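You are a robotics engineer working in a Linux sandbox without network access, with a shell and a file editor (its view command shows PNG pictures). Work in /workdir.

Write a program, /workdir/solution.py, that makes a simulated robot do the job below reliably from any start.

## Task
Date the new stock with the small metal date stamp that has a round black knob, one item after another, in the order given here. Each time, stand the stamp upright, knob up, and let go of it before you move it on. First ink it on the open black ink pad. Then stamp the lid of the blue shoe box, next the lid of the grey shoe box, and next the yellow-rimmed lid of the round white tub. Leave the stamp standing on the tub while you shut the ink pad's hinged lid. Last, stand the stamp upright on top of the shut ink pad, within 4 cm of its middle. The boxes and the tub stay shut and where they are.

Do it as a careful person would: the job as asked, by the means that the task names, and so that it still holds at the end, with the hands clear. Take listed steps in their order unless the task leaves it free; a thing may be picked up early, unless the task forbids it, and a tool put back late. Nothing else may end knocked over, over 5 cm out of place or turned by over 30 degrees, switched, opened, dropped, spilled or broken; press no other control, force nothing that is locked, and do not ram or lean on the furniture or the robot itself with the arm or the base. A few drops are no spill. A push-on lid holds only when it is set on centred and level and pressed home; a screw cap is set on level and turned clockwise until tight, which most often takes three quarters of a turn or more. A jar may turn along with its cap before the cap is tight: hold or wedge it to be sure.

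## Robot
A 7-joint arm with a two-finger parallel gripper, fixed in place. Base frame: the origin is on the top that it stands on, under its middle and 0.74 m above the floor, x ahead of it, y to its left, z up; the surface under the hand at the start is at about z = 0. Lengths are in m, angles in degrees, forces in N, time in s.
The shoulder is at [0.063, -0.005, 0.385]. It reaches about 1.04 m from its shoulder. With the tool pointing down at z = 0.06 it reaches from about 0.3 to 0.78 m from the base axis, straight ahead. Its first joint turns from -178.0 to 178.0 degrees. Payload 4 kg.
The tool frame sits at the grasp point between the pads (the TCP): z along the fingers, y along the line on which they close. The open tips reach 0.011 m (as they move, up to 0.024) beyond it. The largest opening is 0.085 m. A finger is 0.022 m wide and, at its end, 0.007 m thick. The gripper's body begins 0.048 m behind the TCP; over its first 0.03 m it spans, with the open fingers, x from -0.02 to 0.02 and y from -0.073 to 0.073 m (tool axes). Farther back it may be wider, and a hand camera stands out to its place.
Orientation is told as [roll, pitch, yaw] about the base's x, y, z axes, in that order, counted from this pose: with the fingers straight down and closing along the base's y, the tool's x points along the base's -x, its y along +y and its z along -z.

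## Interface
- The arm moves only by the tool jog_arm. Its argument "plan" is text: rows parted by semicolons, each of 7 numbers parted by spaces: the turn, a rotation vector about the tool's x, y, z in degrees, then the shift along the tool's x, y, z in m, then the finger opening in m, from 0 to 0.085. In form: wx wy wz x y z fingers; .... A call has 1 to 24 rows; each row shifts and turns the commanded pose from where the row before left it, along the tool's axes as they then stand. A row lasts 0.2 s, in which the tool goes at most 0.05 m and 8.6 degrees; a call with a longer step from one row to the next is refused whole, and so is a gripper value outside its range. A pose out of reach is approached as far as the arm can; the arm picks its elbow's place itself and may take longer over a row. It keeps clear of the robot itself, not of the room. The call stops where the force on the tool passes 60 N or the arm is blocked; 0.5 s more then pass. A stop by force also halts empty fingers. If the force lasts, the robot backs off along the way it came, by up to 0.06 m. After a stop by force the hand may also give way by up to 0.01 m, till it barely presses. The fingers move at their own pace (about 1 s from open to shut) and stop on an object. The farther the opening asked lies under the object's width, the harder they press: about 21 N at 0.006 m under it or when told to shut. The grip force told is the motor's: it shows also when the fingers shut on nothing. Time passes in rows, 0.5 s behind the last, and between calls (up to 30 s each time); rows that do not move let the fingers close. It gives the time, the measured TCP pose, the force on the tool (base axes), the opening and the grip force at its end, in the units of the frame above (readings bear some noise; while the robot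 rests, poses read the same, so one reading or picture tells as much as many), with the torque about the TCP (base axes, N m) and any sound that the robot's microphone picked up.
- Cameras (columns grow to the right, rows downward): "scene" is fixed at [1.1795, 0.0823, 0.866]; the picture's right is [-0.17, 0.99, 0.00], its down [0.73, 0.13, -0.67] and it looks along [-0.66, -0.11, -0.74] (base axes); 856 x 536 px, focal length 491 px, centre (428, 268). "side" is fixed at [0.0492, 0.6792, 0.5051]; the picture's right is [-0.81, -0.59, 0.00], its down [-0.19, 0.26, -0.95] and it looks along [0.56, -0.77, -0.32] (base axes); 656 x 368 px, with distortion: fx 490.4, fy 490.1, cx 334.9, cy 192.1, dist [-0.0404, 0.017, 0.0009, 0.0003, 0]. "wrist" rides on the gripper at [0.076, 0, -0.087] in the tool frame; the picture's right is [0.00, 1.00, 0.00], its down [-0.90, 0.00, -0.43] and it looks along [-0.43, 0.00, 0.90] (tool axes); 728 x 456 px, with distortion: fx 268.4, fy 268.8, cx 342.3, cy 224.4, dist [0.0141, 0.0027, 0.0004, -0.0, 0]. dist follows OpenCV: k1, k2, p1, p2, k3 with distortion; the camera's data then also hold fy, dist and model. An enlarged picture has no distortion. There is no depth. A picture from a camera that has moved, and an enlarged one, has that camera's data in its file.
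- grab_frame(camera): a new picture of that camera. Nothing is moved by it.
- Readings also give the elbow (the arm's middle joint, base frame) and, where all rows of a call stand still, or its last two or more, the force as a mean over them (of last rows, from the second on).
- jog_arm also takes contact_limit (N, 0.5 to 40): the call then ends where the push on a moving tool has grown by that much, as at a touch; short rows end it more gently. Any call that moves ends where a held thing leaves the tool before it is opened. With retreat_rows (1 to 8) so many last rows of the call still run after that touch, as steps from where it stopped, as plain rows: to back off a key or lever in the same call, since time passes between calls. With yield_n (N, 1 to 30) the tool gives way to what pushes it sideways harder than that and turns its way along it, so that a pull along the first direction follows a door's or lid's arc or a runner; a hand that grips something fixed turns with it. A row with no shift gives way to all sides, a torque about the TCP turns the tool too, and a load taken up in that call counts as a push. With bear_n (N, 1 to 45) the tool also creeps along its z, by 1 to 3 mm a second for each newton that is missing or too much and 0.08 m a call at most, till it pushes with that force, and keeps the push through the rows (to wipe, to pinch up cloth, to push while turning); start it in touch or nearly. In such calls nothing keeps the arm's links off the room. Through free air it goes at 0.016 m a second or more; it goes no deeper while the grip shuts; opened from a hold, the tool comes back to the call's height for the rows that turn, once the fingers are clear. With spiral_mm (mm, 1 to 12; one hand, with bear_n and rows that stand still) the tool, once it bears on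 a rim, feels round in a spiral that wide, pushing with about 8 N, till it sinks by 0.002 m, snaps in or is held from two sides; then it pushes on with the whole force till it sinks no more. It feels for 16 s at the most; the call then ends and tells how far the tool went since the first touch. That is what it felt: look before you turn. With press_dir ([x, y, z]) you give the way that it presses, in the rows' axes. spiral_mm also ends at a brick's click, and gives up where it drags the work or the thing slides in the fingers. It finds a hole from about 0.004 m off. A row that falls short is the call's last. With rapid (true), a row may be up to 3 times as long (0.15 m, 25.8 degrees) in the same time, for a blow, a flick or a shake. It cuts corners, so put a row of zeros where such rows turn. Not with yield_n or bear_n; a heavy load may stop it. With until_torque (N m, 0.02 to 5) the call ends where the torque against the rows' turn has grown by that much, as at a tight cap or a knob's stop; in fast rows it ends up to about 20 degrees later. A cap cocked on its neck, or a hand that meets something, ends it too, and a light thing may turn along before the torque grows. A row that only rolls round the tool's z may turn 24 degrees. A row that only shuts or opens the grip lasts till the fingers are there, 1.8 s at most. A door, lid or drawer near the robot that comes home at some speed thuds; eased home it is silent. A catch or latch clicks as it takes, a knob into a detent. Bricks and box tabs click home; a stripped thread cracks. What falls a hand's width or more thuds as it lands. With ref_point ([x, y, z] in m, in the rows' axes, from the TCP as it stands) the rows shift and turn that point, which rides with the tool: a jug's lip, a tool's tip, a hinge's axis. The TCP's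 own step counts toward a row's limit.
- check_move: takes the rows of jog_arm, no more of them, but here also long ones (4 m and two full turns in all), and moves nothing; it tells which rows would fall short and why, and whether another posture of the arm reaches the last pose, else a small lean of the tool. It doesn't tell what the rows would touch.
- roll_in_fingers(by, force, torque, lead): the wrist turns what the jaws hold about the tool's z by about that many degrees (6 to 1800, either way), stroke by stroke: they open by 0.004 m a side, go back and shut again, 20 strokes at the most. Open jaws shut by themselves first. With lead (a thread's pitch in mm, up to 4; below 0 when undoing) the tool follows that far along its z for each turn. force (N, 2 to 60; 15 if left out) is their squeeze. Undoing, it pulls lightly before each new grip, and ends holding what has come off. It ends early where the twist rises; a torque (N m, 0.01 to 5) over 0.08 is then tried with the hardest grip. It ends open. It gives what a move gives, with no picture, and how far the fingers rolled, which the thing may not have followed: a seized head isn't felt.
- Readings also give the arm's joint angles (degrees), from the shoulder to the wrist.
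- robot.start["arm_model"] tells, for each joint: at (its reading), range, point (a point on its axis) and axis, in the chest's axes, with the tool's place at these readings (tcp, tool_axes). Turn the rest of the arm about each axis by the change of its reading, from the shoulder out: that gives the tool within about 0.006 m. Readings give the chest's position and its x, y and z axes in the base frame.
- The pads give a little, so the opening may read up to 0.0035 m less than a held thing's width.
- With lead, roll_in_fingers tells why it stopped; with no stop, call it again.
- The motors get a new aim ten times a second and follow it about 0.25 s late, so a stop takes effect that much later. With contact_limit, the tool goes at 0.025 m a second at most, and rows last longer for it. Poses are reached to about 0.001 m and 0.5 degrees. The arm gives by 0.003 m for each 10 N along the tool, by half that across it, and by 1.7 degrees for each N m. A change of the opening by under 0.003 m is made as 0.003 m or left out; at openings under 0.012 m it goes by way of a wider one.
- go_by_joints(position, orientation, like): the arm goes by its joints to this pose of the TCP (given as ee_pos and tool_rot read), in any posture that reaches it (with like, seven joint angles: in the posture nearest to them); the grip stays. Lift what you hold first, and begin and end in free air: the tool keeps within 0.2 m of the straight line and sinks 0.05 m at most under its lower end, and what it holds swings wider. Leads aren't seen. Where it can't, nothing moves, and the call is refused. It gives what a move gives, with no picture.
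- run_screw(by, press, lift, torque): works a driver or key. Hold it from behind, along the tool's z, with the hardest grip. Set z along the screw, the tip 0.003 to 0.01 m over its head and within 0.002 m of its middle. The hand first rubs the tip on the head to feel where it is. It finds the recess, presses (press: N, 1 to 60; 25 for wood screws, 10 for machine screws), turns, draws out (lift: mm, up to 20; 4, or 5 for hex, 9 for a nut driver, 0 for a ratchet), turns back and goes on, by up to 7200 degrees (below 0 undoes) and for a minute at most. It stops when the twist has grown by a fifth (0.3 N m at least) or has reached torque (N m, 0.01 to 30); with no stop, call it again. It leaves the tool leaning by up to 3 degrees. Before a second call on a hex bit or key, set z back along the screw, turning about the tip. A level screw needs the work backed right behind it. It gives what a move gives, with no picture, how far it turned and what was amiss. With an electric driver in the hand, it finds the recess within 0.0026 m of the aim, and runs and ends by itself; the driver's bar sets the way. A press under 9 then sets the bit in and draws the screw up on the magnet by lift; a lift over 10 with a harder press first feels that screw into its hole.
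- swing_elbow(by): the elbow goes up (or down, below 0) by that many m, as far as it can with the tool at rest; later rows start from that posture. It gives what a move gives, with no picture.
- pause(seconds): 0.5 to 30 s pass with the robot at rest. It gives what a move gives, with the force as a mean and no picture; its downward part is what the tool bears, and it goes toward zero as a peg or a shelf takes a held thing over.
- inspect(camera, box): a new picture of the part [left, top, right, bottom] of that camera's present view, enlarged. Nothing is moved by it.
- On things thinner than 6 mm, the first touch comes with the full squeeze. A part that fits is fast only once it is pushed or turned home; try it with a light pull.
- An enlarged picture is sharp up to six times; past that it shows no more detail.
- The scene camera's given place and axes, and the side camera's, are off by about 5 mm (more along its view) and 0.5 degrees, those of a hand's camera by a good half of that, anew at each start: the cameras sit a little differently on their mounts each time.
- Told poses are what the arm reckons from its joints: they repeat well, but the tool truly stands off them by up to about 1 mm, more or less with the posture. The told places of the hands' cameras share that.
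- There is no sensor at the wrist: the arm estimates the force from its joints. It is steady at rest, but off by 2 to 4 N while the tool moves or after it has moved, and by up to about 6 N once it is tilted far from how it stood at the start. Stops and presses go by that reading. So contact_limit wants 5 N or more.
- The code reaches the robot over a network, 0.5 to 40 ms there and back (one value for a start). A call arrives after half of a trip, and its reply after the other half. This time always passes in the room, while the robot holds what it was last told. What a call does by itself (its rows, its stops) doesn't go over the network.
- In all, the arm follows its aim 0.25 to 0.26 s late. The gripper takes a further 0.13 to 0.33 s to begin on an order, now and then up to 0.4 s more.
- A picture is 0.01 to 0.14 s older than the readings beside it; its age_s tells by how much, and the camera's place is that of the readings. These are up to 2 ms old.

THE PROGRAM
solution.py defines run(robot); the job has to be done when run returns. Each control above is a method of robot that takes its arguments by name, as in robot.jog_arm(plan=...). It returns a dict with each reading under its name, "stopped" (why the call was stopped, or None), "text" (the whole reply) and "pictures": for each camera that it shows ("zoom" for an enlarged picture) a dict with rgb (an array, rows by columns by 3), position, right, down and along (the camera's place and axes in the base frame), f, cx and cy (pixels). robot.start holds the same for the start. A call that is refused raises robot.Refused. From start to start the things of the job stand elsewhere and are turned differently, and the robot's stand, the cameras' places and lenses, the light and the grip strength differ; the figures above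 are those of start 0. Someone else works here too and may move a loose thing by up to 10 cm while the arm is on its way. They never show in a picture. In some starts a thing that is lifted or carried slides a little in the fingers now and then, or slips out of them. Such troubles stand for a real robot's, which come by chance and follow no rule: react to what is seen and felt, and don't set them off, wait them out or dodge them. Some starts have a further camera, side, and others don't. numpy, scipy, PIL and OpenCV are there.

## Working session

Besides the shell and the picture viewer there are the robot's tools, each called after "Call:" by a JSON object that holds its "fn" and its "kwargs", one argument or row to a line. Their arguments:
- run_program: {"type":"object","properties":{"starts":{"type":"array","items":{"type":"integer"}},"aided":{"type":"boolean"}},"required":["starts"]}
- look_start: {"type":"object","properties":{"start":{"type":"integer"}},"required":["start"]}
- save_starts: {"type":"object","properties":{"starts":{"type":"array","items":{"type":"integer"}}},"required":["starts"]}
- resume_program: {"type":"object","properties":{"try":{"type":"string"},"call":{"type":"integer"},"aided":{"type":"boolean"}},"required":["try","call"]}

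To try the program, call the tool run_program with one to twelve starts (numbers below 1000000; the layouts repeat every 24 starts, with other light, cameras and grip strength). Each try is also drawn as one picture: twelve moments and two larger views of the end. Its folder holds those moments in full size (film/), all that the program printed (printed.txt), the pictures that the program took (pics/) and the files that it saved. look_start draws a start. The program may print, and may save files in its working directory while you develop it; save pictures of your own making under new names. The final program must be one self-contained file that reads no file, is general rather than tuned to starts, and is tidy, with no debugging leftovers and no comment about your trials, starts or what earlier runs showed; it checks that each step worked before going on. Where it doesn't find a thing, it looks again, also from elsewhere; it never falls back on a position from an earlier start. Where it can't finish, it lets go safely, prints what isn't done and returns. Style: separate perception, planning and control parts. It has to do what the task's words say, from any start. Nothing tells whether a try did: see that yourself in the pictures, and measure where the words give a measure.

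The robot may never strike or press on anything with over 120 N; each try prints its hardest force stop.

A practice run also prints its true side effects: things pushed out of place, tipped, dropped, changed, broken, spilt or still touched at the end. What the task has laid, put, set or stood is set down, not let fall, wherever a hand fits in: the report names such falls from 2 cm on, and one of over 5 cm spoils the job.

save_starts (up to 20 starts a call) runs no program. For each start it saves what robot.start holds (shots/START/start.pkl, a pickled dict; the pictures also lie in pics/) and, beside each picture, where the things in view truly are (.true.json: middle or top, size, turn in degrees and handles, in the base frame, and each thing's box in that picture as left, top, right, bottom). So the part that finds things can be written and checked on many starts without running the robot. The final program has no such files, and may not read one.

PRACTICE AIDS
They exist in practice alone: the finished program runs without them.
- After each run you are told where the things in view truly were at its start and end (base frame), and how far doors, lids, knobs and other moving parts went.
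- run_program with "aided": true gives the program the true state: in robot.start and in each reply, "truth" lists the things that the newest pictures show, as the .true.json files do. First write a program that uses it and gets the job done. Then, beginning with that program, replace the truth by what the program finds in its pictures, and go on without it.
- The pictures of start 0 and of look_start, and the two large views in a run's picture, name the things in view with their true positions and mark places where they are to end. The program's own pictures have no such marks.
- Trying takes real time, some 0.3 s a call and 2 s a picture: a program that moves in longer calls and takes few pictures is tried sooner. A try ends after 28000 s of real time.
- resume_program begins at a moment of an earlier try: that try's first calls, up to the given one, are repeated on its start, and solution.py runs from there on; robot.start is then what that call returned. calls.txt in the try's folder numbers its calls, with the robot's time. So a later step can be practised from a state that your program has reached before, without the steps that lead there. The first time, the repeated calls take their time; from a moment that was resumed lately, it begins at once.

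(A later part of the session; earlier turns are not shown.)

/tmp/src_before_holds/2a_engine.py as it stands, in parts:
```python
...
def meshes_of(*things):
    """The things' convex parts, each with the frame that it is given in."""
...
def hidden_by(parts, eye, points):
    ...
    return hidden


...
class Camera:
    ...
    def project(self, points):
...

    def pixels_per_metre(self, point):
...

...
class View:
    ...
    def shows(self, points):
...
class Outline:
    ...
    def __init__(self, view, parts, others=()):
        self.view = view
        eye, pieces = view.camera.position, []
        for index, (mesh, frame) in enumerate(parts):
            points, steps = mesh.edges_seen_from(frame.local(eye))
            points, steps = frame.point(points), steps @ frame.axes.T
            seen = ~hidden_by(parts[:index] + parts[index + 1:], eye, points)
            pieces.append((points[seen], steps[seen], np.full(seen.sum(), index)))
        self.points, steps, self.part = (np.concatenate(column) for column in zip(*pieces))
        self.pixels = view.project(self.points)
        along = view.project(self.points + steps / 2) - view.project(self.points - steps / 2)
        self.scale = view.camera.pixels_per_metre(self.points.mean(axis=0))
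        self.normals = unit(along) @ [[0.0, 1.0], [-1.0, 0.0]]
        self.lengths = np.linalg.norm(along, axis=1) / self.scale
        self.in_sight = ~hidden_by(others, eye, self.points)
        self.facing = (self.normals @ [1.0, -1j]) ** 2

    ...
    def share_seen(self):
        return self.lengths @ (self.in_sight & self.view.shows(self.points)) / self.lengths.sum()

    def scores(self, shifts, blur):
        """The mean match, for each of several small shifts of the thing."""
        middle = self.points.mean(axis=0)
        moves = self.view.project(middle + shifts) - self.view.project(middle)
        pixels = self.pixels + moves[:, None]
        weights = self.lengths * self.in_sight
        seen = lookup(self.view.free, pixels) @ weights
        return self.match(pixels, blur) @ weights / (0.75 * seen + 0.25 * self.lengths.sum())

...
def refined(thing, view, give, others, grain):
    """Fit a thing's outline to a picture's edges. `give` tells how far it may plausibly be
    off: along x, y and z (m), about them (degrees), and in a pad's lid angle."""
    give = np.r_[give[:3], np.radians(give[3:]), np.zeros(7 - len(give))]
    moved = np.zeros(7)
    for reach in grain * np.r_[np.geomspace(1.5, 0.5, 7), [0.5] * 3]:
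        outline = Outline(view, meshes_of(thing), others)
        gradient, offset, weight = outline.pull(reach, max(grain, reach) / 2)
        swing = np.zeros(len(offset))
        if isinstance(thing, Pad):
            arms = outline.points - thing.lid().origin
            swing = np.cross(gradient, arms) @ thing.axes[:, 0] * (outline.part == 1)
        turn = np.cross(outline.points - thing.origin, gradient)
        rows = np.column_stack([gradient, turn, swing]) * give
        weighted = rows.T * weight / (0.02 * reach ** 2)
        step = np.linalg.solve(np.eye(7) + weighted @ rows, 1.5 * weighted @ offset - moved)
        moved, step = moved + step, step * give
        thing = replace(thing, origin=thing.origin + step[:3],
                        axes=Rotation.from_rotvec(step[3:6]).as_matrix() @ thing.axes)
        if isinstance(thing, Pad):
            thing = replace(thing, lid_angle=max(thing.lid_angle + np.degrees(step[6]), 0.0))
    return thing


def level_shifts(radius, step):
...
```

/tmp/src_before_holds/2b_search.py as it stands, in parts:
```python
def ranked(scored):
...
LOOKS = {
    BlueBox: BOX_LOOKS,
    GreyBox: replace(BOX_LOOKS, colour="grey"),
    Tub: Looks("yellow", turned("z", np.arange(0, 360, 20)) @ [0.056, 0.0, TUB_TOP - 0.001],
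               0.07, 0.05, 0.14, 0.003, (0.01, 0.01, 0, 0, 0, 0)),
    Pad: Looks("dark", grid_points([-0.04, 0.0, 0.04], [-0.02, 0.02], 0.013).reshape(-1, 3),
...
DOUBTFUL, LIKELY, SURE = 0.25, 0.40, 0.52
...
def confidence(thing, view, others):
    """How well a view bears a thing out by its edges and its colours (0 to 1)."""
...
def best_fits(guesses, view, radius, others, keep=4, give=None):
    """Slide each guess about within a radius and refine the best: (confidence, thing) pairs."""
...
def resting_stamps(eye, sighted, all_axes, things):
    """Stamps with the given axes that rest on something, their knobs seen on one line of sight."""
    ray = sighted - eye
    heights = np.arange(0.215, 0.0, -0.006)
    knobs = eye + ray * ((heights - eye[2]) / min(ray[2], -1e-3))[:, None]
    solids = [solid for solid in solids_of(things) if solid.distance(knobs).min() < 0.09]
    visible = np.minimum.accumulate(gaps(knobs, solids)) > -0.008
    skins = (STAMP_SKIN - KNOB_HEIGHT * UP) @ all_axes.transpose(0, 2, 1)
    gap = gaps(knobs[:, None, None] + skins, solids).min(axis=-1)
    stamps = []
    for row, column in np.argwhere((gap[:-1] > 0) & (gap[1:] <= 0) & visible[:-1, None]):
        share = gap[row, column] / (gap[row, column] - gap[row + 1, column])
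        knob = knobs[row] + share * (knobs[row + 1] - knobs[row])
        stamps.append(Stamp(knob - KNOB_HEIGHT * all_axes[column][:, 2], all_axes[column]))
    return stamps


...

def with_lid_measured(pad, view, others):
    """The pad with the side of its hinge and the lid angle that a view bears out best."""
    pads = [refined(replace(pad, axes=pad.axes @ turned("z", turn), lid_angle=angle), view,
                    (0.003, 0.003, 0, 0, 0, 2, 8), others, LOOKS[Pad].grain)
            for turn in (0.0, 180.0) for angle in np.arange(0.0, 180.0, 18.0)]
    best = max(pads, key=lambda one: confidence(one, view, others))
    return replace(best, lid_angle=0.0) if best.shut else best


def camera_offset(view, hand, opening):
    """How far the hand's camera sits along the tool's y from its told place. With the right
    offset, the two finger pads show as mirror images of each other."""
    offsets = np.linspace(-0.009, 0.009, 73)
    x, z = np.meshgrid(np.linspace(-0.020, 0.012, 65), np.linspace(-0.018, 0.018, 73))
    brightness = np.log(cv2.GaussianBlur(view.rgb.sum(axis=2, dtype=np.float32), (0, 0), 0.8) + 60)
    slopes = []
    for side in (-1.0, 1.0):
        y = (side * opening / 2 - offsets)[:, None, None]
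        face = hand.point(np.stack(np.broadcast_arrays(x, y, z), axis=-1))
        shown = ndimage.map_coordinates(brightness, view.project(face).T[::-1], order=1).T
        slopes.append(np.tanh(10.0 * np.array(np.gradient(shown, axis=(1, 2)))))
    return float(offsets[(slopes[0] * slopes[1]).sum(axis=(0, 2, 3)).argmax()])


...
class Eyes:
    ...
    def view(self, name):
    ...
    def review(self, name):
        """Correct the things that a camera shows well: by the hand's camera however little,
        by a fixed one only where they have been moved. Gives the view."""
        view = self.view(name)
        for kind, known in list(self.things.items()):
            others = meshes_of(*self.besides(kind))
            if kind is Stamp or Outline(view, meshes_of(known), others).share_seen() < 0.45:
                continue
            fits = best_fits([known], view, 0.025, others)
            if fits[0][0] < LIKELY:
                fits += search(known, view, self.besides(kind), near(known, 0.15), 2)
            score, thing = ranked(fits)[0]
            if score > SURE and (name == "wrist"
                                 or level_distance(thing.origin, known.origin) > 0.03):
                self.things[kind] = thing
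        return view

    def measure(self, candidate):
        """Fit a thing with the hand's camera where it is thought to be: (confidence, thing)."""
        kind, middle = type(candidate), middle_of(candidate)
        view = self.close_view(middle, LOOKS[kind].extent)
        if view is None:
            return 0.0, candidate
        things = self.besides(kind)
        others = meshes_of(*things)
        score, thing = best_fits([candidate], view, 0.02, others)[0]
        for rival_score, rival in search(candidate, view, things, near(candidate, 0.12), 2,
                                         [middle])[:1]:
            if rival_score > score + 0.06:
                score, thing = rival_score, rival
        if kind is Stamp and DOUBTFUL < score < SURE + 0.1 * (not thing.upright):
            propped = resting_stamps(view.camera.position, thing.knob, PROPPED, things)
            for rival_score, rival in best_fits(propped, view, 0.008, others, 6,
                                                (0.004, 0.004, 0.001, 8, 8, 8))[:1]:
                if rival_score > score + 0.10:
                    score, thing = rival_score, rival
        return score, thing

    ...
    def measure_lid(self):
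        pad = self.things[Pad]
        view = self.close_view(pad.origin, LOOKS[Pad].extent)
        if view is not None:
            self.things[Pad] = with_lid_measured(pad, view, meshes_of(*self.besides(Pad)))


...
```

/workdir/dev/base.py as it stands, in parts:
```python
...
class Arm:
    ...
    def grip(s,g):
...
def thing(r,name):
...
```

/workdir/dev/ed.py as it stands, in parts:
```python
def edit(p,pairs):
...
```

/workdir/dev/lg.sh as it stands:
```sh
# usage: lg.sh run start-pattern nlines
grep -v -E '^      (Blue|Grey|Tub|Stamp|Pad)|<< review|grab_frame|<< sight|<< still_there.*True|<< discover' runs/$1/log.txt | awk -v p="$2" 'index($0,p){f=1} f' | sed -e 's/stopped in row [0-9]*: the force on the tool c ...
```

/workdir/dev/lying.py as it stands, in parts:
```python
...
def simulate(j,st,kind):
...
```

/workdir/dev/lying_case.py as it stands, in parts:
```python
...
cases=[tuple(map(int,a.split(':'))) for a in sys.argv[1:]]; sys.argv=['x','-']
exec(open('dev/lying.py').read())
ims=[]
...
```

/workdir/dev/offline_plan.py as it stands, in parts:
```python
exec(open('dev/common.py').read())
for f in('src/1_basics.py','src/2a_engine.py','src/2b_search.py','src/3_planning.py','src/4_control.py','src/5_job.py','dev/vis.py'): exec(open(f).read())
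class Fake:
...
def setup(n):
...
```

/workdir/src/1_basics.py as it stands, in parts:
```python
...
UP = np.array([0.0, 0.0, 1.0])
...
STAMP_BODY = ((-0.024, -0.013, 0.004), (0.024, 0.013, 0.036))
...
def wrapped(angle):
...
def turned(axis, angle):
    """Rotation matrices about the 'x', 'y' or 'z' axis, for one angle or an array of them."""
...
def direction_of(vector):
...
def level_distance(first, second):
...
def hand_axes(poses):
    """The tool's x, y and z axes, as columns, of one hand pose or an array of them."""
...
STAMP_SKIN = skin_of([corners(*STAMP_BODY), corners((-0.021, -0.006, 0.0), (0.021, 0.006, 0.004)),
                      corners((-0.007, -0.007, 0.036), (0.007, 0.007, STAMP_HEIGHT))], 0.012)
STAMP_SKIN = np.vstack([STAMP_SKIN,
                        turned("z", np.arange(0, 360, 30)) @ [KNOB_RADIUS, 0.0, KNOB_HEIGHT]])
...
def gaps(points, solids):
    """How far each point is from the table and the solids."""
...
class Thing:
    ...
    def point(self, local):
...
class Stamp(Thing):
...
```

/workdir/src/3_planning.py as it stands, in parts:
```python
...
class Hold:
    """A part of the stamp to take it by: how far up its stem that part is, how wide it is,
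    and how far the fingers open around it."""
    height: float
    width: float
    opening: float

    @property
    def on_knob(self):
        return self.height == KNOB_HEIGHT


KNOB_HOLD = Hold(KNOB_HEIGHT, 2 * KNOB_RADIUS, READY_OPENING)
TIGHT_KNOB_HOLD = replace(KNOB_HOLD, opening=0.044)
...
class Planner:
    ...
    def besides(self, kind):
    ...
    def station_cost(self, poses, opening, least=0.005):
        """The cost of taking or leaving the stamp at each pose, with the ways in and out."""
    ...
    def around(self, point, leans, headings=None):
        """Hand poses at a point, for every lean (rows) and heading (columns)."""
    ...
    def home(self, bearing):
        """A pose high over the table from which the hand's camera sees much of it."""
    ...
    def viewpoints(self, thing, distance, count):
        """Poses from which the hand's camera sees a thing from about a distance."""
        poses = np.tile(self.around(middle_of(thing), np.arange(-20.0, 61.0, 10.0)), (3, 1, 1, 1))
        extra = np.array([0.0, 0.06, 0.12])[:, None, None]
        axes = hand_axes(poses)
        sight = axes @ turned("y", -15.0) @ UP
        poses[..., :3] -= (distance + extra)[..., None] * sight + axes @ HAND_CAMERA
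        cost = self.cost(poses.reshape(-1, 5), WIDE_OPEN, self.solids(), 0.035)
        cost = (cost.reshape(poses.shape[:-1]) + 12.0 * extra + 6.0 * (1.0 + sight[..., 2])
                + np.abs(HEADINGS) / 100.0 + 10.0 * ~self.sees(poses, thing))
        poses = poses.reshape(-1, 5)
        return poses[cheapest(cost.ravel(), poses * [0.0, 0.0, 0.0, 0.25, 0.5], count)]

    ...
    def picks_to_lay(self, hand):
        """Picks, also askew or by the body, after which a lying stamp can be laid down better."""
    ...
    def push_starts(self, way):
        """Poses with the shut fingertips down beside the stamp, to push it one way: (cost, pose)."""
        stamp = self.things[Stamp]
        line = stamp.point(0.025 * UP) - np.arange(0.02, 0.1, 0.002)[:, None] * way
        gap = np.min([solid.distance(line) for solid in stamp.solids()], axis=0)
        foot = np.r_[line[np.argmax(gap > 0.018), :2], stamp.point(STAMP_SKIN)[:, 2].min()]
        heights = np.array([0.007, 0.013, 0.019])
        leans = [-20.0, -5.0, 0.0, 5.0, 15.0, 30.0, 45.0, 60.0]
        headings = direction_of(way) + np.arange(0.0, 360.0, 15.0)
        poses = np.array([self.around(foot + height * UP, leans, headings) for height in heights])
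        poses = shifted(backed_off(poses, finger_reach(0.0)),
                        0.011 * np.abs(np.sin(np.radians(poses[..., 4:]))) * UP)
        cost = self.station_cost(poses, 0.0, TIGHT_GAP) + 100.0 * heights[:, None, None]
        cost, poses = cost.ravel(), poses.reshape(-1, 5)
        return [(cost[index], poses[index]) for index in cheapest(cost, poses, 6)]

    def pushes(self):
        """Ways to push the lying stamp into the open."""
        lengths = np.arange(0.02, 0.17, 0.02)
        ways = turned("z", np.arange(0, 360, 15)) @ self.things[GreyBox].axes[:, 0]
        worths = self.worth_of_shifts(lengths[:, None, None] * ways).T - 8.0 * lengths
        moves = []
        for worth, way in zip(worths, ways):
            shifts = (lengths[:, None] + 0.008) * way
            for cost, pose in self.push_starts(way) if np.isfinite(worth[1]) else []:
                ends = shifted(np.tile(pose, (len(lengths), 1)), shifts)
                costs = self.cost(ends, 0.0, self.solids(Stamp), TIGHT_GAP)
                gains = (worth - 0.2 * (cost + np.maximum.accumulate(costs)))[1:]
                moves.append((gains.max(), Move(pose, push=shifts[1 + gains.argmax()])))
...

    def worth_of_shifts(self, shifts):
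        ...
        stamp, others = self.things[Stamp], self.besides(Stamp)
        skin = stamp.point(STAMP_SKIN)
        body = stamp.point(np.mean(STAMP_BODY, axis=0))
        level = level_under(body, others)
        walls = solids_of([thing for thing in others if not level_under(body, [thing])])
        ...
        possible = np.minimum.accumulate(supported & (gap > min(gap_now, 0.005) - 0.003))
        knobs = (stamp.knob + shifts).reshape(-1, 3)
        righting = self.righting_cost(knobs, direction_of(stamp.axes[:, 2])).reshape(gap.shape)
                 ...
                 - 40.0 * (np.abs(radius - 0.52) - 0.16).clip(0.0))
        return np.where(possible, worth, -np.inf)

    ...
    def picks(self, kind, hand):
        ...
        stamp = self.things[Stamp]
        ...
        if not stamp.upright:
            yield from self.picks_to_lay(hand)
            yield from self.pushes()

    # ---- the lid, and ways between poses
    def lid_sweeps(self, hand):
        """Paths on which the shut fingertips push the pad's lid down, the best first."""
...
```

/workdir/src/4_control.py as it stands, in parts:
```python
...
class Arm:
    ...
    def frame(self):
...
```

```bash
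cd /workdir; tail -12 runs/013_start15/log.txt | cut -c1-250; echo; W=200 bash dev/lg.sh 013_start19 '   99 ' 75
```

```text
      BlueBox([0.818, -0.134, 0.0] yaw -180 ERR [-2, 2] tyaw 180.0)
      GreyBox([0.398, -0.131, 0.0] yaw -1 ERR [-2, 5] tyaw 180.0)
      Tub([0.822, 0.064, 0.0] yaw 0 ERR [-2, 0] tyaw -114.0)
      Pad([0.666, 0.105, 0.0] yaw 86 lid 110 ERR [-1, -2] tyaw 86.0 tlid 110.1)
      Stamp([0.425, 0.141, 0.025] yaw -135 tilt 90 dir -37 ERR [0, 2, 1] tyaw 144.0 ttilt 90) 0.1s
   58 jog 101.4 [0.4726, 0.1165, 0.1326] [0.0, 9.9, 113.7] 0.0516 [26, 39, 4, 111, 14, 31, -101] [0, -1, 1]  
   59 jog 102.6 [0.4729, 0.1156, 0.1589] [0.0, 9.9, 113.7] 0.0516 [25, 36, 4, 110, 13, 34, -100] [1, 1, 1]  
   60 go_ 105.2 [0.5015, 0.0729, 0.1399] [16.4, -8.4, 122.4] 0.0516 [9, 50, 1, 85, -2, 64, -64] [0, 0, 0]  
   61 go_ 107.8 [0.5358, 0.058, 0.1591] [0.0, -40.2, 143.4] 0.0516 [-6, 64, 0, 60, -19, 92, -26] [-3, -2, 0]  
   62 jog 109.0 [0.5364, 0.0584, 0.1134] [0.0, -40.1, 143.4] 0.0516 [-6, 68, 0, 60, -19, 88, -24] [-2, 0, -2]  
<< travel_for(..) -> Move([0.484, 0.097, 0.037, -36.642, -40.0] Hold(height=0.07, width=0.03, opening=0.044) False)  0.2s
   63 inspect {'camera': 'wrist', 'box': [233, 90, 450, 307]}

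   99 inspect {'camera': 'wrist','box': [256,88,428,260]}
<< measure(Stamp([0.623,-0.251,0.014] yaw -127 tilt 88 dir 143)) -> [0.739,Stamp([0.623,-0.25,0.014] yaw -126 tilt 88 dir 144 ERR [1,1,1] tyaw 54.0 ttilt 88)]  1.0s
<< examine -> [0.739,Stamp([0.623,-0.25,0.014] yaw -126 tilt 88 dir 144 ERR [1,1,1] tyaw 54.0 ttilt 88)]  1.1s
<< find -> None  6.5s
   101 jog 161.4 [0.5475,-0.147,0.1769] [-0.3,20.0,107.4] 0.0523 [-4,38,3,103,30,34,-91] [-1,-2,2]  
   102 jog 162.8 [0.547,-0.1469,0.1888] [-0.3,20.0,107.4] 0.0523 [-4,37,2,103,30,35,-90] [2,-2,2]  
   103 go_ 166.4 [0.5691,-0.2215,0.1857] [10.1,7.4,141.8] 0.0523 [-16,44,1,86,15,48,-32] [0,-1,1]  
   104 go_ 170.1 [0.5902,-0.2798,0.1882] [-0.1,-0.1,179.6] 0.0523 [-28,51,-1,68,1,61,27] [0,-3,1]  
   105 jog 171.2 [0.591,-0.2802,0.1436] [0.0,0.0,-179.9] 0.0523 [-28,54,-1,70,1,56,27] [1,-3,1]  
<< travel_for(..) -> Move([0.59,-0.28,0.044,-0.203,0.0] [0.018,0.066,0.0] False)  0.4s
   106 inspect {'camera': 'wrist','box': [166,126,358,319]}
<< measure(Stamp([0.623,-0.25,0.014] yaw -126 tilt 88 dir 144)) -> [0.752,Stamp([0.621,-0.251,0.014] yaw -126 tilt 88 dir 144 ERR [-1,0,1] tyaw 54.0 ttilt 88)]  1.1s
   107 jog 173.9 [0.5909,-0.2802,0.1438] [0.0,0.0,-179.9] 0.0 [-28,54,-1,70,1,56,27] [1,-3,1]  
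   108 jog 175.2 [0.5886,-0.2812,0.0843] [0.2,0.2,179.6] 0.0 [-28,59,-1,72,1,48,27] [-1,-3,2]  
   109 jog 177.7 [0.5883,-0.2798,0.0433] [-0.2,-0.3,179.6] 0.0 [-28,63,-1,71,1,46,27] [1,-2,2]  
>> push([0.018,0.066,0.0])
   110 jog 181.2 [0.6053,-0.2146,0.0441] [-0.1,-0.3,179.6] 0.0 [-22,62,0,74,0,44,21] [0,-3,4]  
   111 jog 182.3 [0.6035,-0.2221,0.0429] [-0.2,-0.2,179.6] 0.0 [-22,62,0,74,0,44,22] [0,-2,0]  
   112 jog 184.0 [0.6038,-0.2222,0.1439] [-0.1,-0.2,179.6] 0.0 [-23,53,0,73,0,54,22] [0,-1,1]  
<< push -> None  0.0s
<< take_stamp -> None  8.2s
>> take_stamp(GreyBox)
>> find(Stamp([0.638,-0.186,0.014] yaw -126 tilt 88 dir 144))
   113 jog 185.9 [0.6038,-0.2222,0.1437] [-0.1,-0.2,179.6] 0.0852 [-23,53,0,73,0,54,22] [0,-1,1]  
   114 jog 186.9 [0.6037,-0.222,0.1585] [-0.1,-0.2,179.6] 0.0852 [-23,52,0,73,0,56,22] [0,-2,2]  
   115 go_ 189.2 [0.5733,-0.1613,0.2478] [5.2,8.6,161.8] 0.0852 [-13,34,2,91,6,47,-8] [1,-3,1]  
   116 go_ 191.5 [0.5172,-0.0994,0.3135] [0.1,20.0,144.5] 0.0852 [-4,16,2,110,15,38,-40] [0,0,2]  
<< candidates(Stamp([0.638,-0.186,0.014] yaw -126 tilt 88 dir 144),[..,..,..],6) -> [[0.681,Stamp([0.637,-0.194,0.013] yaw -122 tilt 88 dir 148 ERR [1,0,0] tyaw 59.0 ttilt 88)],[0.568,Stamp([0.641,-0.
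>> examine(Stamp([0.637,-0.194,0.013] yaw -122 tilt 88 dir 148))
   120 go_ 198.4 [0.5255,-0.1187,0.1915] [0.0,20.0,143.1] 0.0852 [-7,31,2,117,29,17,-55] [0,-2,2]  
   121 jog 199.3 [0.5263,-0.1181,0.1762] [-0.1,20.0,143.1] 0.0852 [-5,33,4,117,30,14,-57] [0,0,2]  
   122 inspect {'camera': 'wrist','box': [257,88,430,261]}
<< measure(Stamp([0.637,-0.194,0.013] yaw -122 tilt 88 dir 148)) -> [0.768,Stamp([0.636,-0.193,0.013] yaw -121 tilt 88 dir 149 ERR [-1,1,0] tyaw 59.0 ttilt 88)]  1.0s
<< examine -> [0.768,Stamp([0.636,-0.193,0.013] yaw -121 tilt 88 dir 149 ERR [-1,1,0] tyaw 59.0 ttilt 88)]  1.1s
<< find -> None  6.2s
   124 jog 201.8 [0.5261,-0.1183,0.1762] [-0.1,20.0,143.1] 0.0523 [-6,33,4,117,30,14,-57] [0,0,2]  
   125 jog 203.2 [0.5256,-0.1181,0.188] [-0.1,20.0,143.1] 0.0523 [-6,31,2,117,29,16,-56] [0,0,-1]  
   126 go_ 205.7 [0.5717,-0.1528,0.1842] [8.3,10.1,159.5] 0.0523 [-11,39,1,96,16,37,-22] [0,-1,2]  
   127 go_ 208.2 [0.6147,-0.1341,0.1877] [0.3,0.0,179.7] 0.0523 [-14,47,0,76,1,56,13] [-1,-1,1]  
   128 jog 209.3 [0.6149,-0.1344,0.1431] [-0.4,-0.1,179.7] 0.0523 [-14,51,-1,78,0,51,13] [2,-1,3]  
<< travel_for(..) -> Move([0.615,-0.134,0.043,-0.329,0.0] [-0.0,-0.048,0.0] False)  0.5s
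   129 inspect {'camera': 'wrist','box': [275,142,463,330]}
<< measure(Stamp([0.636,-0.193,0.013] yaw -121 tilt 88 dir 149)) -> [0.582,Stamp([0.635,-0.193,0.013] yaw -121 tilt 88 dir 149 ERR [-1,1,0] tyaw 59.0 ttilt 88)]  2.5s
   130 jog 213.5 [0.6149,-0.1344,0.1431] [-0.4,0.0,179.7] 0.0 [-14,51,-1,78,0,51,13] [1,-1,3]  
   131 jog 214.8 [0.614,-0.1347,0.0834] [-0.2,0.1,179.7] 0.0 [-14,56,0,79,0,44,13] [1,-2,2]  
   132 jog 217.4 [0.6141,-0.1342,0.0424] [0.2,-0.2,179.7] 0.0 [-14,61,0,79,0,41,13] [2,-4,2]  
>> push([-0.0,-0.048,0.0])
   133 jog 220.1 [0.6135,-0.1823,0.0433] [0.2,-0.1,179.6] 0.0 [-18,62,0,76,1,43,17] [-2,-1,1]  
   134 jog 221.0 [0.6137,-0.1749,0.0435] [0.2,-0.1,179.7] 0.0 [-18,62,0,76,1,42,16] [0,-2,2]  
   135 jog 222.7 [0.614,-0.1735,0.1433] [0.2,-0.1,179.7] 0.0 [-18,52,-1,76,1,52,16] [2,-2,0]  
<< push -> None  0.0s
<< take_stamp -> None  9.3s
>> take_stamp(GreyBox)
>> find(Stamp([0.635,-0.242,0.014] yaw -121 tilt 88 dir 149))
   136 jog 224.6 [0.6139,-0.1735,0.1428] [0.2,-0.2,179.7] 0.0847 [-18,52,-1,76,1,53,16] [2,-2,0]  
   137 go_ 227.3 [0.5772,-0.1606,0.2366] [5.6,8.3,154.1] 0.0847 [-13,36,0,90,10,48,-19] [0,-1,0]  
   138 go_ 229.8 [0.5264,-0.1437,0.3128] [0.0,19.8,128.4] 0.0847 [-7,20,2,104,18,43,-55] [0,-2,0]  
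<< candidates(Stamp([0.635,-0.242,0.014] yaw -121 tilt 88 dir 149),[..,..,..],6) -> [[0.730,Stamp([0.624,-0.238,0.013] yaw -143 tilt 88 dir 127 ERR [0,0,0] tyaw 37.0 ttilt 88)],[0.375,Stamp([0.633,-0.
>> examine(Stamp([0.624,-0.238,0.013] yaw -143 tilt 88 dir 127))
   142 go_ 236.9 [0.5387,-0.1325,0.1912] [0.2,19.9,130.9] 0.0847 [-7,33,1,111,32,24,-70] [-1,-2,0]  
   143 jog 237.8 [0.5398,-0.1321,0.1764] [0.1,19.9,130.9] 0.0847 [-6,35,2,112,33,22,-72] [-1,-1,0]  
   144 inspect {'camera': 'wrist','box': [257,88,429,260]}
<< measure(Stamp([0.624,-0.238,0.013] yaw -143 tilt 88 dir 127)) -> [0.790,Stamp([0.623,-0.237,0.013] yaw -143 tilt 88 dir 127 ERR [0,1,0] tyaw 37.0 ttilt 88)]  1.0s
<< examine -> [0.790,Stamp([0.623,-0.237,0.013] yaw -143 tilt 88 dir 127 ERR [0,1,0] tyaw 37.0 ttilt 88)]  1.0s
<< find -> None  6.5s
   146 jog 240.4 [0.5398,-0.1322,0.1766] [0.1,19.9,130.8] 0.0521 [-6,35,2,112,33,22,-72] [-1,-1,1]  
   147 jog 241.8 [0.5394,-0.1323,0.188] [0.1,19.9,130.8] 0.0521 [-6,34,1,111,32,24,-70] [0,-1,1]  
   148 go_ 244.9 [0.5777,-0.2204,0.1852] [10.1,9.0,153.2] 0.0521 [-17,43,0,88,17,43,-23] [-1,-1,1]  
   149 go_ 248.0 [0.6078,-0.2689,0.1878] [0.3,0.0,179.8] 0.0521 [-26,52,-1,66,1,62,25] [-1,-2,2]  
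   150 jog 249.2 [0.6081,-0.2681,0.143] [-0.4,-0.1,179.8] 0.0521 [-27,56,-1,67,1,58,26] [1,-1,2]  
<< travel_for(..) -> Move([0.608,-0.269,0.043,-0.282,0.0] [0.0,0.048,0.0] False)  0.4s
   151 inspect {'camera': 'wrist','box': [150,129,341,320]}
<< measure(Stamp([0.623,-0.237,0.013] yaw -143 tilt 88 dir 127)) -> [0.686,Stamp([0.621,-0.237,0.013] yaw -143 tilt 88 dir 127 ERR [-2,0,0] tyaw 37.0 ttilt 88)]  1.3s
   152 jog 252.0 [0.6081,-0.2681,0.1432] [-0.4,-0.1,179.8] 0.0 [-27,56,-1,67,1,58,26] [1,-1,2]  
   153 jog 253.5 [0.6057,-0.2692,0.0832] [-0.1,0.3,179.8] 0.0 [-27,60,-1,69,1,50,26] [-2,-2,2]  
```

```bash
cd /workdir; ls runs/013_start6/ | head -20; ls runs/013_start6/pics | tail -12; cat dev/common.py | head -40; W=180 bash dev/lg.sh 013_start6 '   463 ' 70
```

```text
calls.txt
film
film.png
log.txt
pics
printed.txt
rec000.pkl
rec004.pkl
rec005.pkl
rec006.pkl
rec007.pkl
rec009.pkl
rec010.pkl
rec011.pkl
rec015.pkl
rec030.pkl
rec031.pkl
rec032.pkl
rec034.pkl
rec035.pkl
530_zoom.json
530_zoom.png
543_zoom.json
543_zoom.png
544_scene.json
544_scene.png
548_zoom.json
548_zoom.png
559_zoom.json
559_zoom.png
566_zoom.json
566_zoom.png
import sys,json,time,pickle,glob; sys.path.insert(0,'dev')
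from recs import *; from sheet import sheet
def shot(n):
    s=pickle.load(open(f'shots/{n}/start.pkl','rb')); k={}
    for cam in s['pictures']:
        for t in json.load(open(f'shots/{n}/pics/000_{cam}.true.json'))['things']:
            key=t['name']
            if key=='box lid':
                old=[q for q in k if q.startswith('box') and np.linalg.norm(np.subtract(k[q]['centre'],t['centre']))<0.2]
                key=old[0] if old else 'box%d'%sum(q.startswith('box') for q in k)
            k[key]=t
    return s,k
def named(T):
    a,b=T.pop('box0'),T.pop('box1')
    if np.linalg.norm(a.origin-T['tub'].origin)>np.linalg.norm(b.origin-T['tub'].origin): a,b=b,a
    T['blue box'],T['grey box']=a,b; return T
   463 inspect {'camera': 'wrist','box': [229,63,450,285]}
<< measure(Stamp([0.567,0.152,0.026] yaw -10 tilt 88 dir -100)) -> [0.526,Stamp([0.551,0.153,0.026] yaw 1 tilt 88 dir -89 ERR [0,-2,9] tyaw 5.0 ttilt 98)]  2.5s
<< examine -> [0.526,Stamp([0.551,0.153,0.026] yaw 1 tilt 88 dir -89 ERR [0,-2,9] tyaw 5.0 ttilt 98)]  2.6s
<< find -> None  7.6s
   465 jog 874.2 [0.5162,0.1288,0.1306] [0.1,20.0,129.3] 0.0524 [31,43,4,107,35,31,-109] [0,5,0]  
   466 jog 876.0 [0.5166,0.1288,0.1753] [-0.1,20.0,129.3] 0.0524 [30,37,2,106,32,37,-105] [-1,3,0]  
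   467 go_ 879.6 [0.5296,0.1155,0.1751] [14.6,9.4,177.3] 0.0524 [24,39,0,101,26,42,-49] [-1,4,0]  
   468 go_ 883.1 [0.5408,0.106,0.1747] [12.5,-6.3,-137.5] 0.0524 [21,41,0,95,20,46,8] [-1,3,-1]  
   469 go_ 886.6 [0.5521,0.1012,0.1757] [0.1,-10.1,-88.6] 0.0524 [16,43,-2,90,14,51,64] [0,2,0]  
   470 jog 887.8 [0.5525,0.1013,0.1403] [0.1,-10.2,-88.6] 0.0524 [17,46,-1,92,15,46,63] [-2,3,-1]  
<< travel_for(..) -> Move([0.552,0.084,0.042,91.36,-10.0] Hold(height=0.07,width=0.03,opening=0.044) False)  0.7s
   471 inspect {'camera': 'wrist','box': [233,93,448,308]}
<< measure(Stamp([0.551,0.153,0.026] yaw 1 tilt 88 dir -89)) -> [0.533,Stamp([0.553,0.156,0.013] yaw 0 tilt 88 dir -90 ERR [1,1,-4] tyaw 5.0 ttilt 98)]  3.3s
<< still_there(Stamp) -> False  3.3s
<< take_stamp -> None  12.1s
>> take_stamp(Tub)
   473 go_ 896.0 [0.5949,0.0791,0.1436] [-0.1,-5.0,-135.5] 0.0524 [10,50,0,80,3,54,33] [1,4,-1]  
<< travel_for(..) -> Move([0.588,0.073,0.044,44.833,-5.0] [-0.024,0.042,0.0] False)  2.1s
   474 inspect {'camera': 'wrist','box': [205,113,400,308]}
<< measure(Stamp([0.553,0.156,0.013] yaw 0 tilt 88 dir -90)) -> [0.481,Stamp([0.564,0.155,0.013] yaw 2 tilt 88 dir -88 ERR [13,0,-4] tyaw 5.0 ttilt 98)]  3.3s
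<< still_there(Stamp) -> False  3.3s
<< take_stamp -> None  6.0s
>> take_stamp(Tub)
   476 jog 901.5 [0.5945,0.0793,0.1829] [-0.1,-5.0,-135.4] 0.0524 [10,47,0,79,3,59,33] [1,2,-2]  
   477 go_ 904.6 [0.5783,0.0913,0.18] [9.5,-2.5,-175.5] 0.0524 [15,46,1,83,10,56,-16] [-1,4,0]  
   478 go_ 907.9 [0.5654,0.1043,0.1803] [11.6,9.4,146.6] 0.0524 [20,44,-1,87,18,54,-66] [-1,4,0]  
   479 go_ 910.9 [0.5557,0.12,0.1824] [-0.1,20.0,106.8] 0.0524 [27,43,3,91,23,51,-113] [-4,4,-1]  
   480 jog 912.0 [0.5555,0.1196,0.1228] [0.2,20.0,106.8] 0.0524 [27,49,3,92,25,45,-117] [0,4,-2]  
<< travel_for(..) -> Move([0.565,0.087,0.029,-73.266,20.0] Hold(height=0.07,width=0.03,opening=0.044) False)  0.5s
   481 inspect {'camera': 'wrist','box': [234,98,447,312]}
<< measure(Stamp([0.564,0.155,0.013] yaw 2 tilt 88 dir -88)) -> [0.656,Stamp([0.552,0.154,0.013] yaw 0 tilt 88 dir -90 ERR [0,-1,-4] tyaw 5.0 ttilt 98)]  0.7s
<< still_there(Stamp) -> False  0.7s
<< take_stamp -> None  1.7s
>> take_stamp(Tub)
   483 jog 914.6 [0.5551,0.1191,0.1378] [0.1,20.0,106.8] 0.0524 [27,48,3,92,24,46,-116] [-1,4,0]  
   484 go_ 915.9 [0.5521,0.1202,0.1371] [-0.1,19.9,90.4] 0.0524 [26,50,2,86,21,54,-128] [-1,3,0]  
   485 jog 916.8 [0.552,0.1206,0.123] [0.1,20.3,89.9] 0.0524 [26,52,3,86,20,53,-128] [-1,3,-1]  
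<< travel_for(..) -> Move([0.552,0.086,0.029,-89.719,20.0] Hold(height=0.07,width=0.03,opening=0.044) False)  0.4s
   486 inspect {'camera': 'wrist','box': [234,99,447,312]}
<< measure(Stamp([0.552,0.154,0.013] yaw 0 tilt 88 dir -90)) -> [0.660,Stamp([0.553,0.154,0.013] yaw -0 tilt 88 dir -90 ERR [1,-1,-4] tyaw 5.0 ttilt 98)]  0.9s
   487 jog 918.7 [0.5522,0.1207,0.1232] [0.1,20.3,90.0] 0.0445 [26,52,3,86,20,53,-128] [-1,3,-1]  
   488 jog 920.2 [0.553,0.099,0.066] [-0.1,19.9,90.4] 0.0445 [25,57,4,88,21,44,-128] [-2,5,0]  
   489 jog 922.5 [0.552,0.0862,0.0284] [0.0,20.0,90.5] 0.0445 [24,61,4,89,24,40,-130] [-2,5,1]  
   490 jog 923.9 [0.5528,0.0867,0.0287] [0.0,20.0,90.6] 0.0297 [24,61,4,88,24,41,-130] [-1,4,0]  
   491 jog 926.2 [0.5842,0.0701,0.0325] [0.2,20.1,90.6] 0.0297 [20,62,4,83,23,44,-126] [-2,4,0]  
<< take_stamp -> None  1.9s
>> put_stamp(Tub)
   492 jog 928.4 [0.5839,0.0704,0.1976] [0.1,20.1,90.6] 0.0297 [19,46,1,81,21,61,-119] [-1,3,-1]  
   493 go_ 929.9 [0.4725,0.1771,0.199] [-0.4,20.8,109.0] 0.0297 [36,37,-1,100,26,52,-126] [-1,2,-2]  
   494 go_ 931.4 [0.3399,0.2197,0.1982] [0.0,19.8,128.0] 0.0297 [55,29,0,119,29,42,-129] [1,3,0]  
   495 jog 933.1 [0.3405,0.2195,0.0476] [0.0,20.3,128.3] 0.0297 [63,51,12,121,36,17,-143] [0,3,-1]  
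<< travel_for(..) -> [Move([0.34,0.22,0.028,-51.833,20.0] None False),[0.34,0.22,0.048,-51.833,20.0]]  0.2s
>> set_down([0.34,0.22,0.028,-51.833,20.0],0.040)
   496 jog 935.0 [0.3407,0.2203,0.0284] [0.0,20.3,128.3] 0.0297 [64,55,13,120,36,15,-143] [-3,6,0] TOUCH
   497 jog 936.1 [0.3407,0.2203,0.0283] [0.0,20.3,128.3] 0.044 [64,55,13,120,36,15,-143] [-2,5,-1]  
   498 jog 937.8 [0.3187,0.2476,0.1221] [-0.1,20.3,128.3] 0.044 [64,40,6,119,30,32,-138] [-1,3,0]  
<< set_down -> None  0.0s
   499 inspect {'camera': 'wrist','box': [235,98,449,312]}
<< measure(Stamp([0.298,0.273,0.013] yaw 38 tilt 88 dir -52)) -> [0.754,Stamp([0.295,0.274,0.013] yaw 40 tilt 88 dir -50 ERR [0,0,0] tyaw 40.0 ttilt 88)]  0.7s
<< put_stamp -> False  0.9s
>> take_stamp(Tub)
   501 jog 940.1 [0.3186,0.2477,0.1221] [0.0,20.3,128.3] 0.0521 [64,40,6,119,30,32,-138] [-1,4,0]  
   502 go_ 943.0 [0.311,0.2142,0.1164] [8.2,3.5,129.5] 0.0521 [43,38,0,120,6,30,-100] [-1,2,-1]  
   503 go_ 945.9 [0.3514,0.2055,0.127] [0.1,-9.9,129.7] 0.0521 [27,36,0,122,-23,26,-56] [0,3,0]  
<< travel_for(..) -> Move([0.34,0.219,0.028,-50.351,-10.0] Hold(height=0.07,width=0.03,opening=0.044) False)  0.2s
   504 inspect {'camera': 'wrist','box': [234,94,448,309]}
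<< measure(Stamp([0.295,0.274,0.013] yaw 40 tilt 88 dir -50)) -> [0.695,Stamp([0.294,0.273,0.013] yaw 40 tilt 88 dir -50 ERR [0,-1,0] tyaw 40.0 ttilt 88)]  0.9s
   505 jog 947.7 [0.3512,0.2056,0.127] [0.1,-9.9,129.7] 0.044 [27,36,0,122,-23,26,-56] [0,3,-1]  
   506 jog 949.2 [0.3438,0.2146,0.0671] [0.1,-9.9,129.7] 0.044 [25,46,-4,123,-26,15,-53] [1,3,-1]  
   507 jog 951.5 [0.3402,0.2194,0.0284] [-0.3,-10.0,129.8] 0.044 [24,52,-8,123,-27,8,-52] [0,3,0]  
```

```bash
cd /workdir; python - <<'EOF'
import cv2,glob,numpy as np
fs=sorted(glob.glob('runs/013_start6/pics/*_zoom.png'))[-9:-1]
ims=[cv2.resize(cv2.imread(f),(480,480)) for f in fs]
cv2.imwrite('dev/s.png',np.vstack([np.hstack(ims[:4]),np.hstack(ims[4:])])); print(fs)
EOF
```

```text
['runs/013_start6/pics/507_zoom.png', 'runs/013_start6/pics/515_zoom.png', 'runs/013_start6/pics/518_zoom.png', 'runs/013_start6/pics/525_zoom.png', 'runs/013_start6/pics/530_zoom.png', 'runs/013_start6/pics/543_zoom.png', 'runs/013_start6/pics/548_zoom.png', 'runs/013_start6/pics/559_zoom.png']
```

View /workdir/dev/s.png

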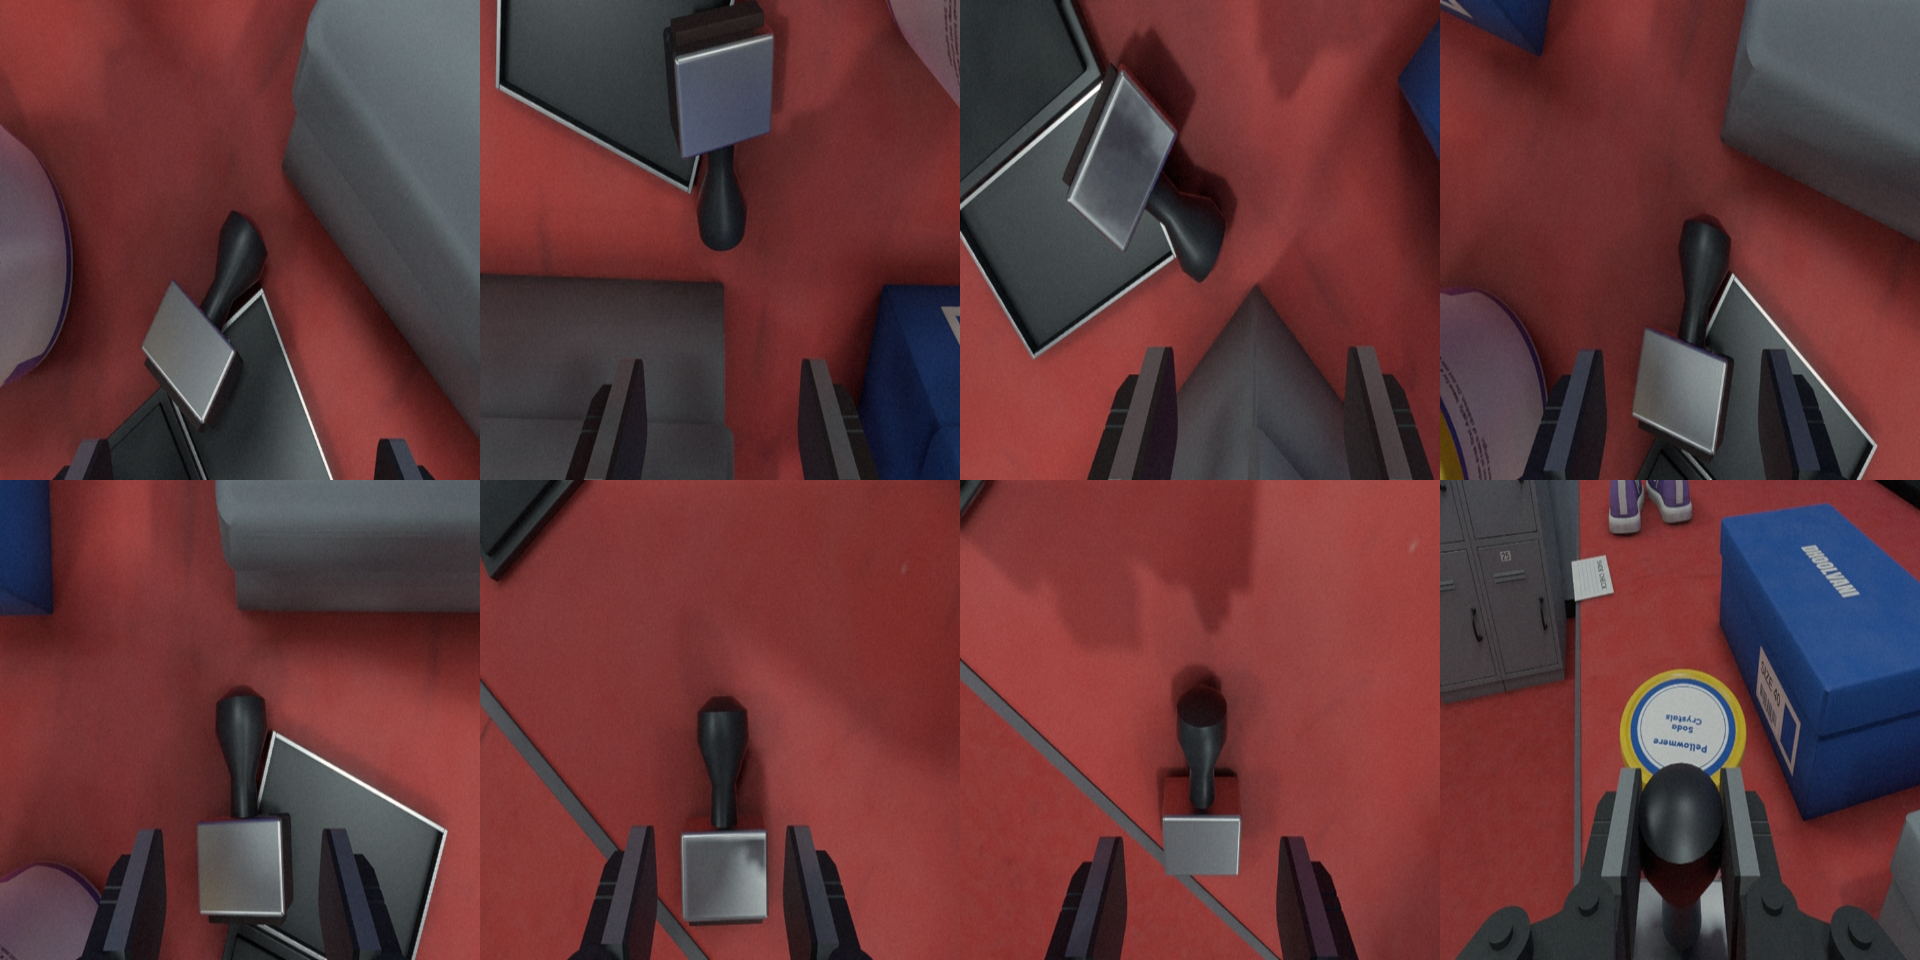

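```bash
cd /workdir; cp -r src /tmp/src_c5a; cat > /tmp/e1.py <<'EOF'
exec(open('/workdir/dev/ed.py').read())
edit('2a_engine.py',[
('''        self.scale = view.camera.pixels_per_metre(self.points.mean(axis=0))
''','''        self.middle = np.mean([frame.point(mesh.points.mean(axis=0)) for mesh, frame in parts], 0)
        self.scale = view.camera.pixels_per_metre(self.middle)
'''),
('''        self.in_sight = ~hidden_by(others, eye, self.points)
''','''        self.length = max(self.lengths.sum(), 1e-6)
        self.in_sight = ~hidden_by(others, eye, self.points)
'''),
(''' & self.view.shows(self.points)) / self.lengths.sum()''',''' & self.view.shows(self.points)) / self.length'''),
('''        middle = self.points.mean(axis=0)
        moves = self.view.project(middle + shifts) - self.view.project(middle)
''','''        moves = self.view.project(self.middle + shifts) - self.view.project(self.middle)
'''),
('0.25 * self.lengths.sum())','0.25 * self.length)'),
('lid_angle=max(thing.lid_angle + np.degrees(step[6]), 0.0))','lid_angle=np.clip(thing.lid_angle + np.degrees(step[6]), 0, 180))'),
])
edit('2b_search.py',[
('    heights = np.arange(0.215, 0.0, -0.006)\n','    heights = np.arange(np.clip(eye[2] - 0.04, 0.02, 0.215), 0.0, -0.006)\n'),
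(('def with_lid_measured','def camera_offset'),'''def lid_fits(pad, view, others):
    """The pad with its hinge on either side and its lid at any angle: (confidence, pad) pairs."""
    pads = [refined(replace(pad, axes=pad.axes @ turned("z", turn), lid_angle=angle), view,
                    (0.003, 0.003, 0, 0, 0, 2, 8), others, LOOKS[Pad].grain)
            for turn in (0.0, 180.0) for angle in np.linspace(0.0, 180.0, 11)]
    return ranked((confidence(pad, view, others), replace(pad, lid_angle=0.0) if pad.shut else pad)
                  for pad in pads)


def refit(known, view, radius, others):
    """Fit a thing close to where it is thought to be: (confidence, thing)."""
    fits = best_fits([known], view, radius, others)
    if isinstance(known, Pad) and fits[0][0] < SURE:
        fits += [fit for fit in lid_fits(known, view, others) if fit[0] > SURE]
    return ranked(fits)[0]


'''),
('''            fits = best_fits([known], view, 0.025, others)
''','''            fits = [refit(known, view, 0.025, others)]
'''),
('''        score, thing = best_fits([candidate], view, 0.02, others)[0]
''','''        score, thing = refit(candidate, view, 0.02, others)
'''),
('with_lid_measured(pad, view, meshes_of(*self.besides(Pad)))','lid_fits(pad, view, meshes_of(*self.besides(Pad)))[0][1]'),
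])
edit('1_basics.py',[
('''    @property
    def tilt(self):''','''    @property
    def body(self):
        return self.point(np.mean(STAMP_BODY, axis=0))

    @property
    def tilt(self):'''),
])
edit('3_planning.py',[
('''        axes = hand_axes(poses)
        cost = (self.station_cost(poses, grip.hold.opening)
                + np.repeat(''','''        axes = hand_axes(poses)
        poses[:, :2] -= (axes @ grip.stamp.body)[:, :2]
        cost = (self.station_cost(poses, grip.hold.opening)
                + np.repeat('''),
('''        foot = np.r_[line[np.argmax(gap > 0.018), :2], stamp.point(STAMP_SKIN)[:, 2].min()]
        heights = np.array([0.007, 0.013, 0.019])
''','''        levels = stamp.point(STAMP_SKIN)[:, 2]
        foot = np.r_[line[np.argmax(gap > 0.018), :2], levels.min()]
        heights = np.linspace(0.007, np.ptp(levels) - 0.011, 3)
'''),
('''        """Ways to push the lying stamp into the open."""
        lengths = np.arange(0.02, 0.17, 0.02)
''','''        """Ways to push the stamp into the open."""
        lengths = np.arange(0.02, 0.27, 0.02)
'''),
('.T - 8.0 * lengths','.T - 5.0 * lengths'),
('''        skin = stamp.point(STAMP_SKIN)
        body = stamp.point(np.mean(STAMP_BODY, axis=0))
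''','''        skin, body = stamp.point(STAMP_SKIN), stamp.body
'''),
(('''        knobs = (stamp.knob + shifts).reshape(-1, 3)''','''        return np.where(possible'''),'''        around = (stamp.knob + shifts) * [1.0, 1.0, 0.0] + (level + 0.05) * UP
        openness = (gaps(around[..., None, :] + level_shifts(0.12, 0.02), walls) > 0).mean(axis=-1)
        radius = level_distance(body + shifts, self.kinematics.shoulder)
        worth = (16.0 * openness + 80.0 * gap.clip(max=0.04)
                 - 40.0 * (np.abs(radius - 0.52) - 0.16).clip(0.0))
'''),
('''            yield from self.picks_to_lay(hand)
            yield from self.pushes()
''','''            yield from self.picks_to_lay(hand)
        yield from self.pushes()
'''),
])
EOF
python /tmp/e1.py; grep -n "with_lid_measured" -r src dev/*.py; cat > /tmp/d.py <<'EOF'
import sys
sys.argv=['x','-']
exec(open('dev/lying.py').read())
np.set_printoptions(precision=3,suppress=True,linewidth=200)
j,_=setup(19)
st=Stamp(np.array([0.623,-0.25,0.014]),turned('z',144+90)@turned('x',88.)); print(direction_of(st.axes[:,2]))
print(simulate(j,st,GreyBox))
j,_=setup(9)
st=Stamp(np.array([0.899,0.009,0.0]),turned('z',-4))
print(simulate(j,st,GreyBox))
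for n in (0,3,5,6,9):
  j,_=setup(n); j.things.pop(Stamp)
  for a in (110,120,130,140,150,160):
    j.things[Pad]=replace(j.things[Pad],lid_angle=a)
    sw=j.planner.lid_sweeps(j.planner.home(0))
    print(n,a,[(round(wrapped(p[0][3]-direction_of(j.things[Pad].axes[:,1]))),round(p[0][4])) for p in sw[:4]])
EOF
OMP_NUM_THREADS=1 python /tmp/d.py
```

```text
144.0
 push24 NOPICK
 push16 push4 L0 ok
0 110 [(-2, -10), (18, -10), (88, 0), (-22, -10)]
0 120 [(-2, -10), (18, -10), (-22, -10), (38, 0)]
0 130 [(-2, -10), (18, -10), (-22, -10), (38, -10)]
0 140 [(178, 20), (148, 30)]
0 150 []
0 160 []
3 110 [(1, -10), (91, 0), (71, 0), (51, -10)]
3 120 [(1, -10), (41, 0), (61, 0), (91, 0)]
3 130 [(1, 0), (21, 0), (-19, 0), (171, 0)]
3 140 []
3 150 []
3 160 []
5 110 [(-151, 20), (-131, 20), (-161, 40), (-141, 40)]
5 120 [(-161, 30), (-141, 20), (-161, 50), (-141, 50)]
5 130 [(-161, 30), (-141, 20), (-161, 50), (-141, 50)]
5 140 [(-161, 30), (-161, 50), (-141, 50)]
5 150 [(-161, 60)]
5 160 []
6 110 [(-179, 10), (91, 0), (111, 0), (71, 0)]
6 120 [(-179, 10), (151, 0), (1, 0), (41, 0)]
6 130 [(-179, 0), (1, 0), (161, 0), (21, 0)]
6 140 []
6 150 []
6 160 []
9 110 [(8, 0), (88, 0), (68, 0), (-82, 0)]
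9 120 [(-32, 0), (58, 0), (8, 0), (88, 0)]
9 130 [(-32, 0), (138, 0)]
9 140 []
9 150 []
9 160 []
```

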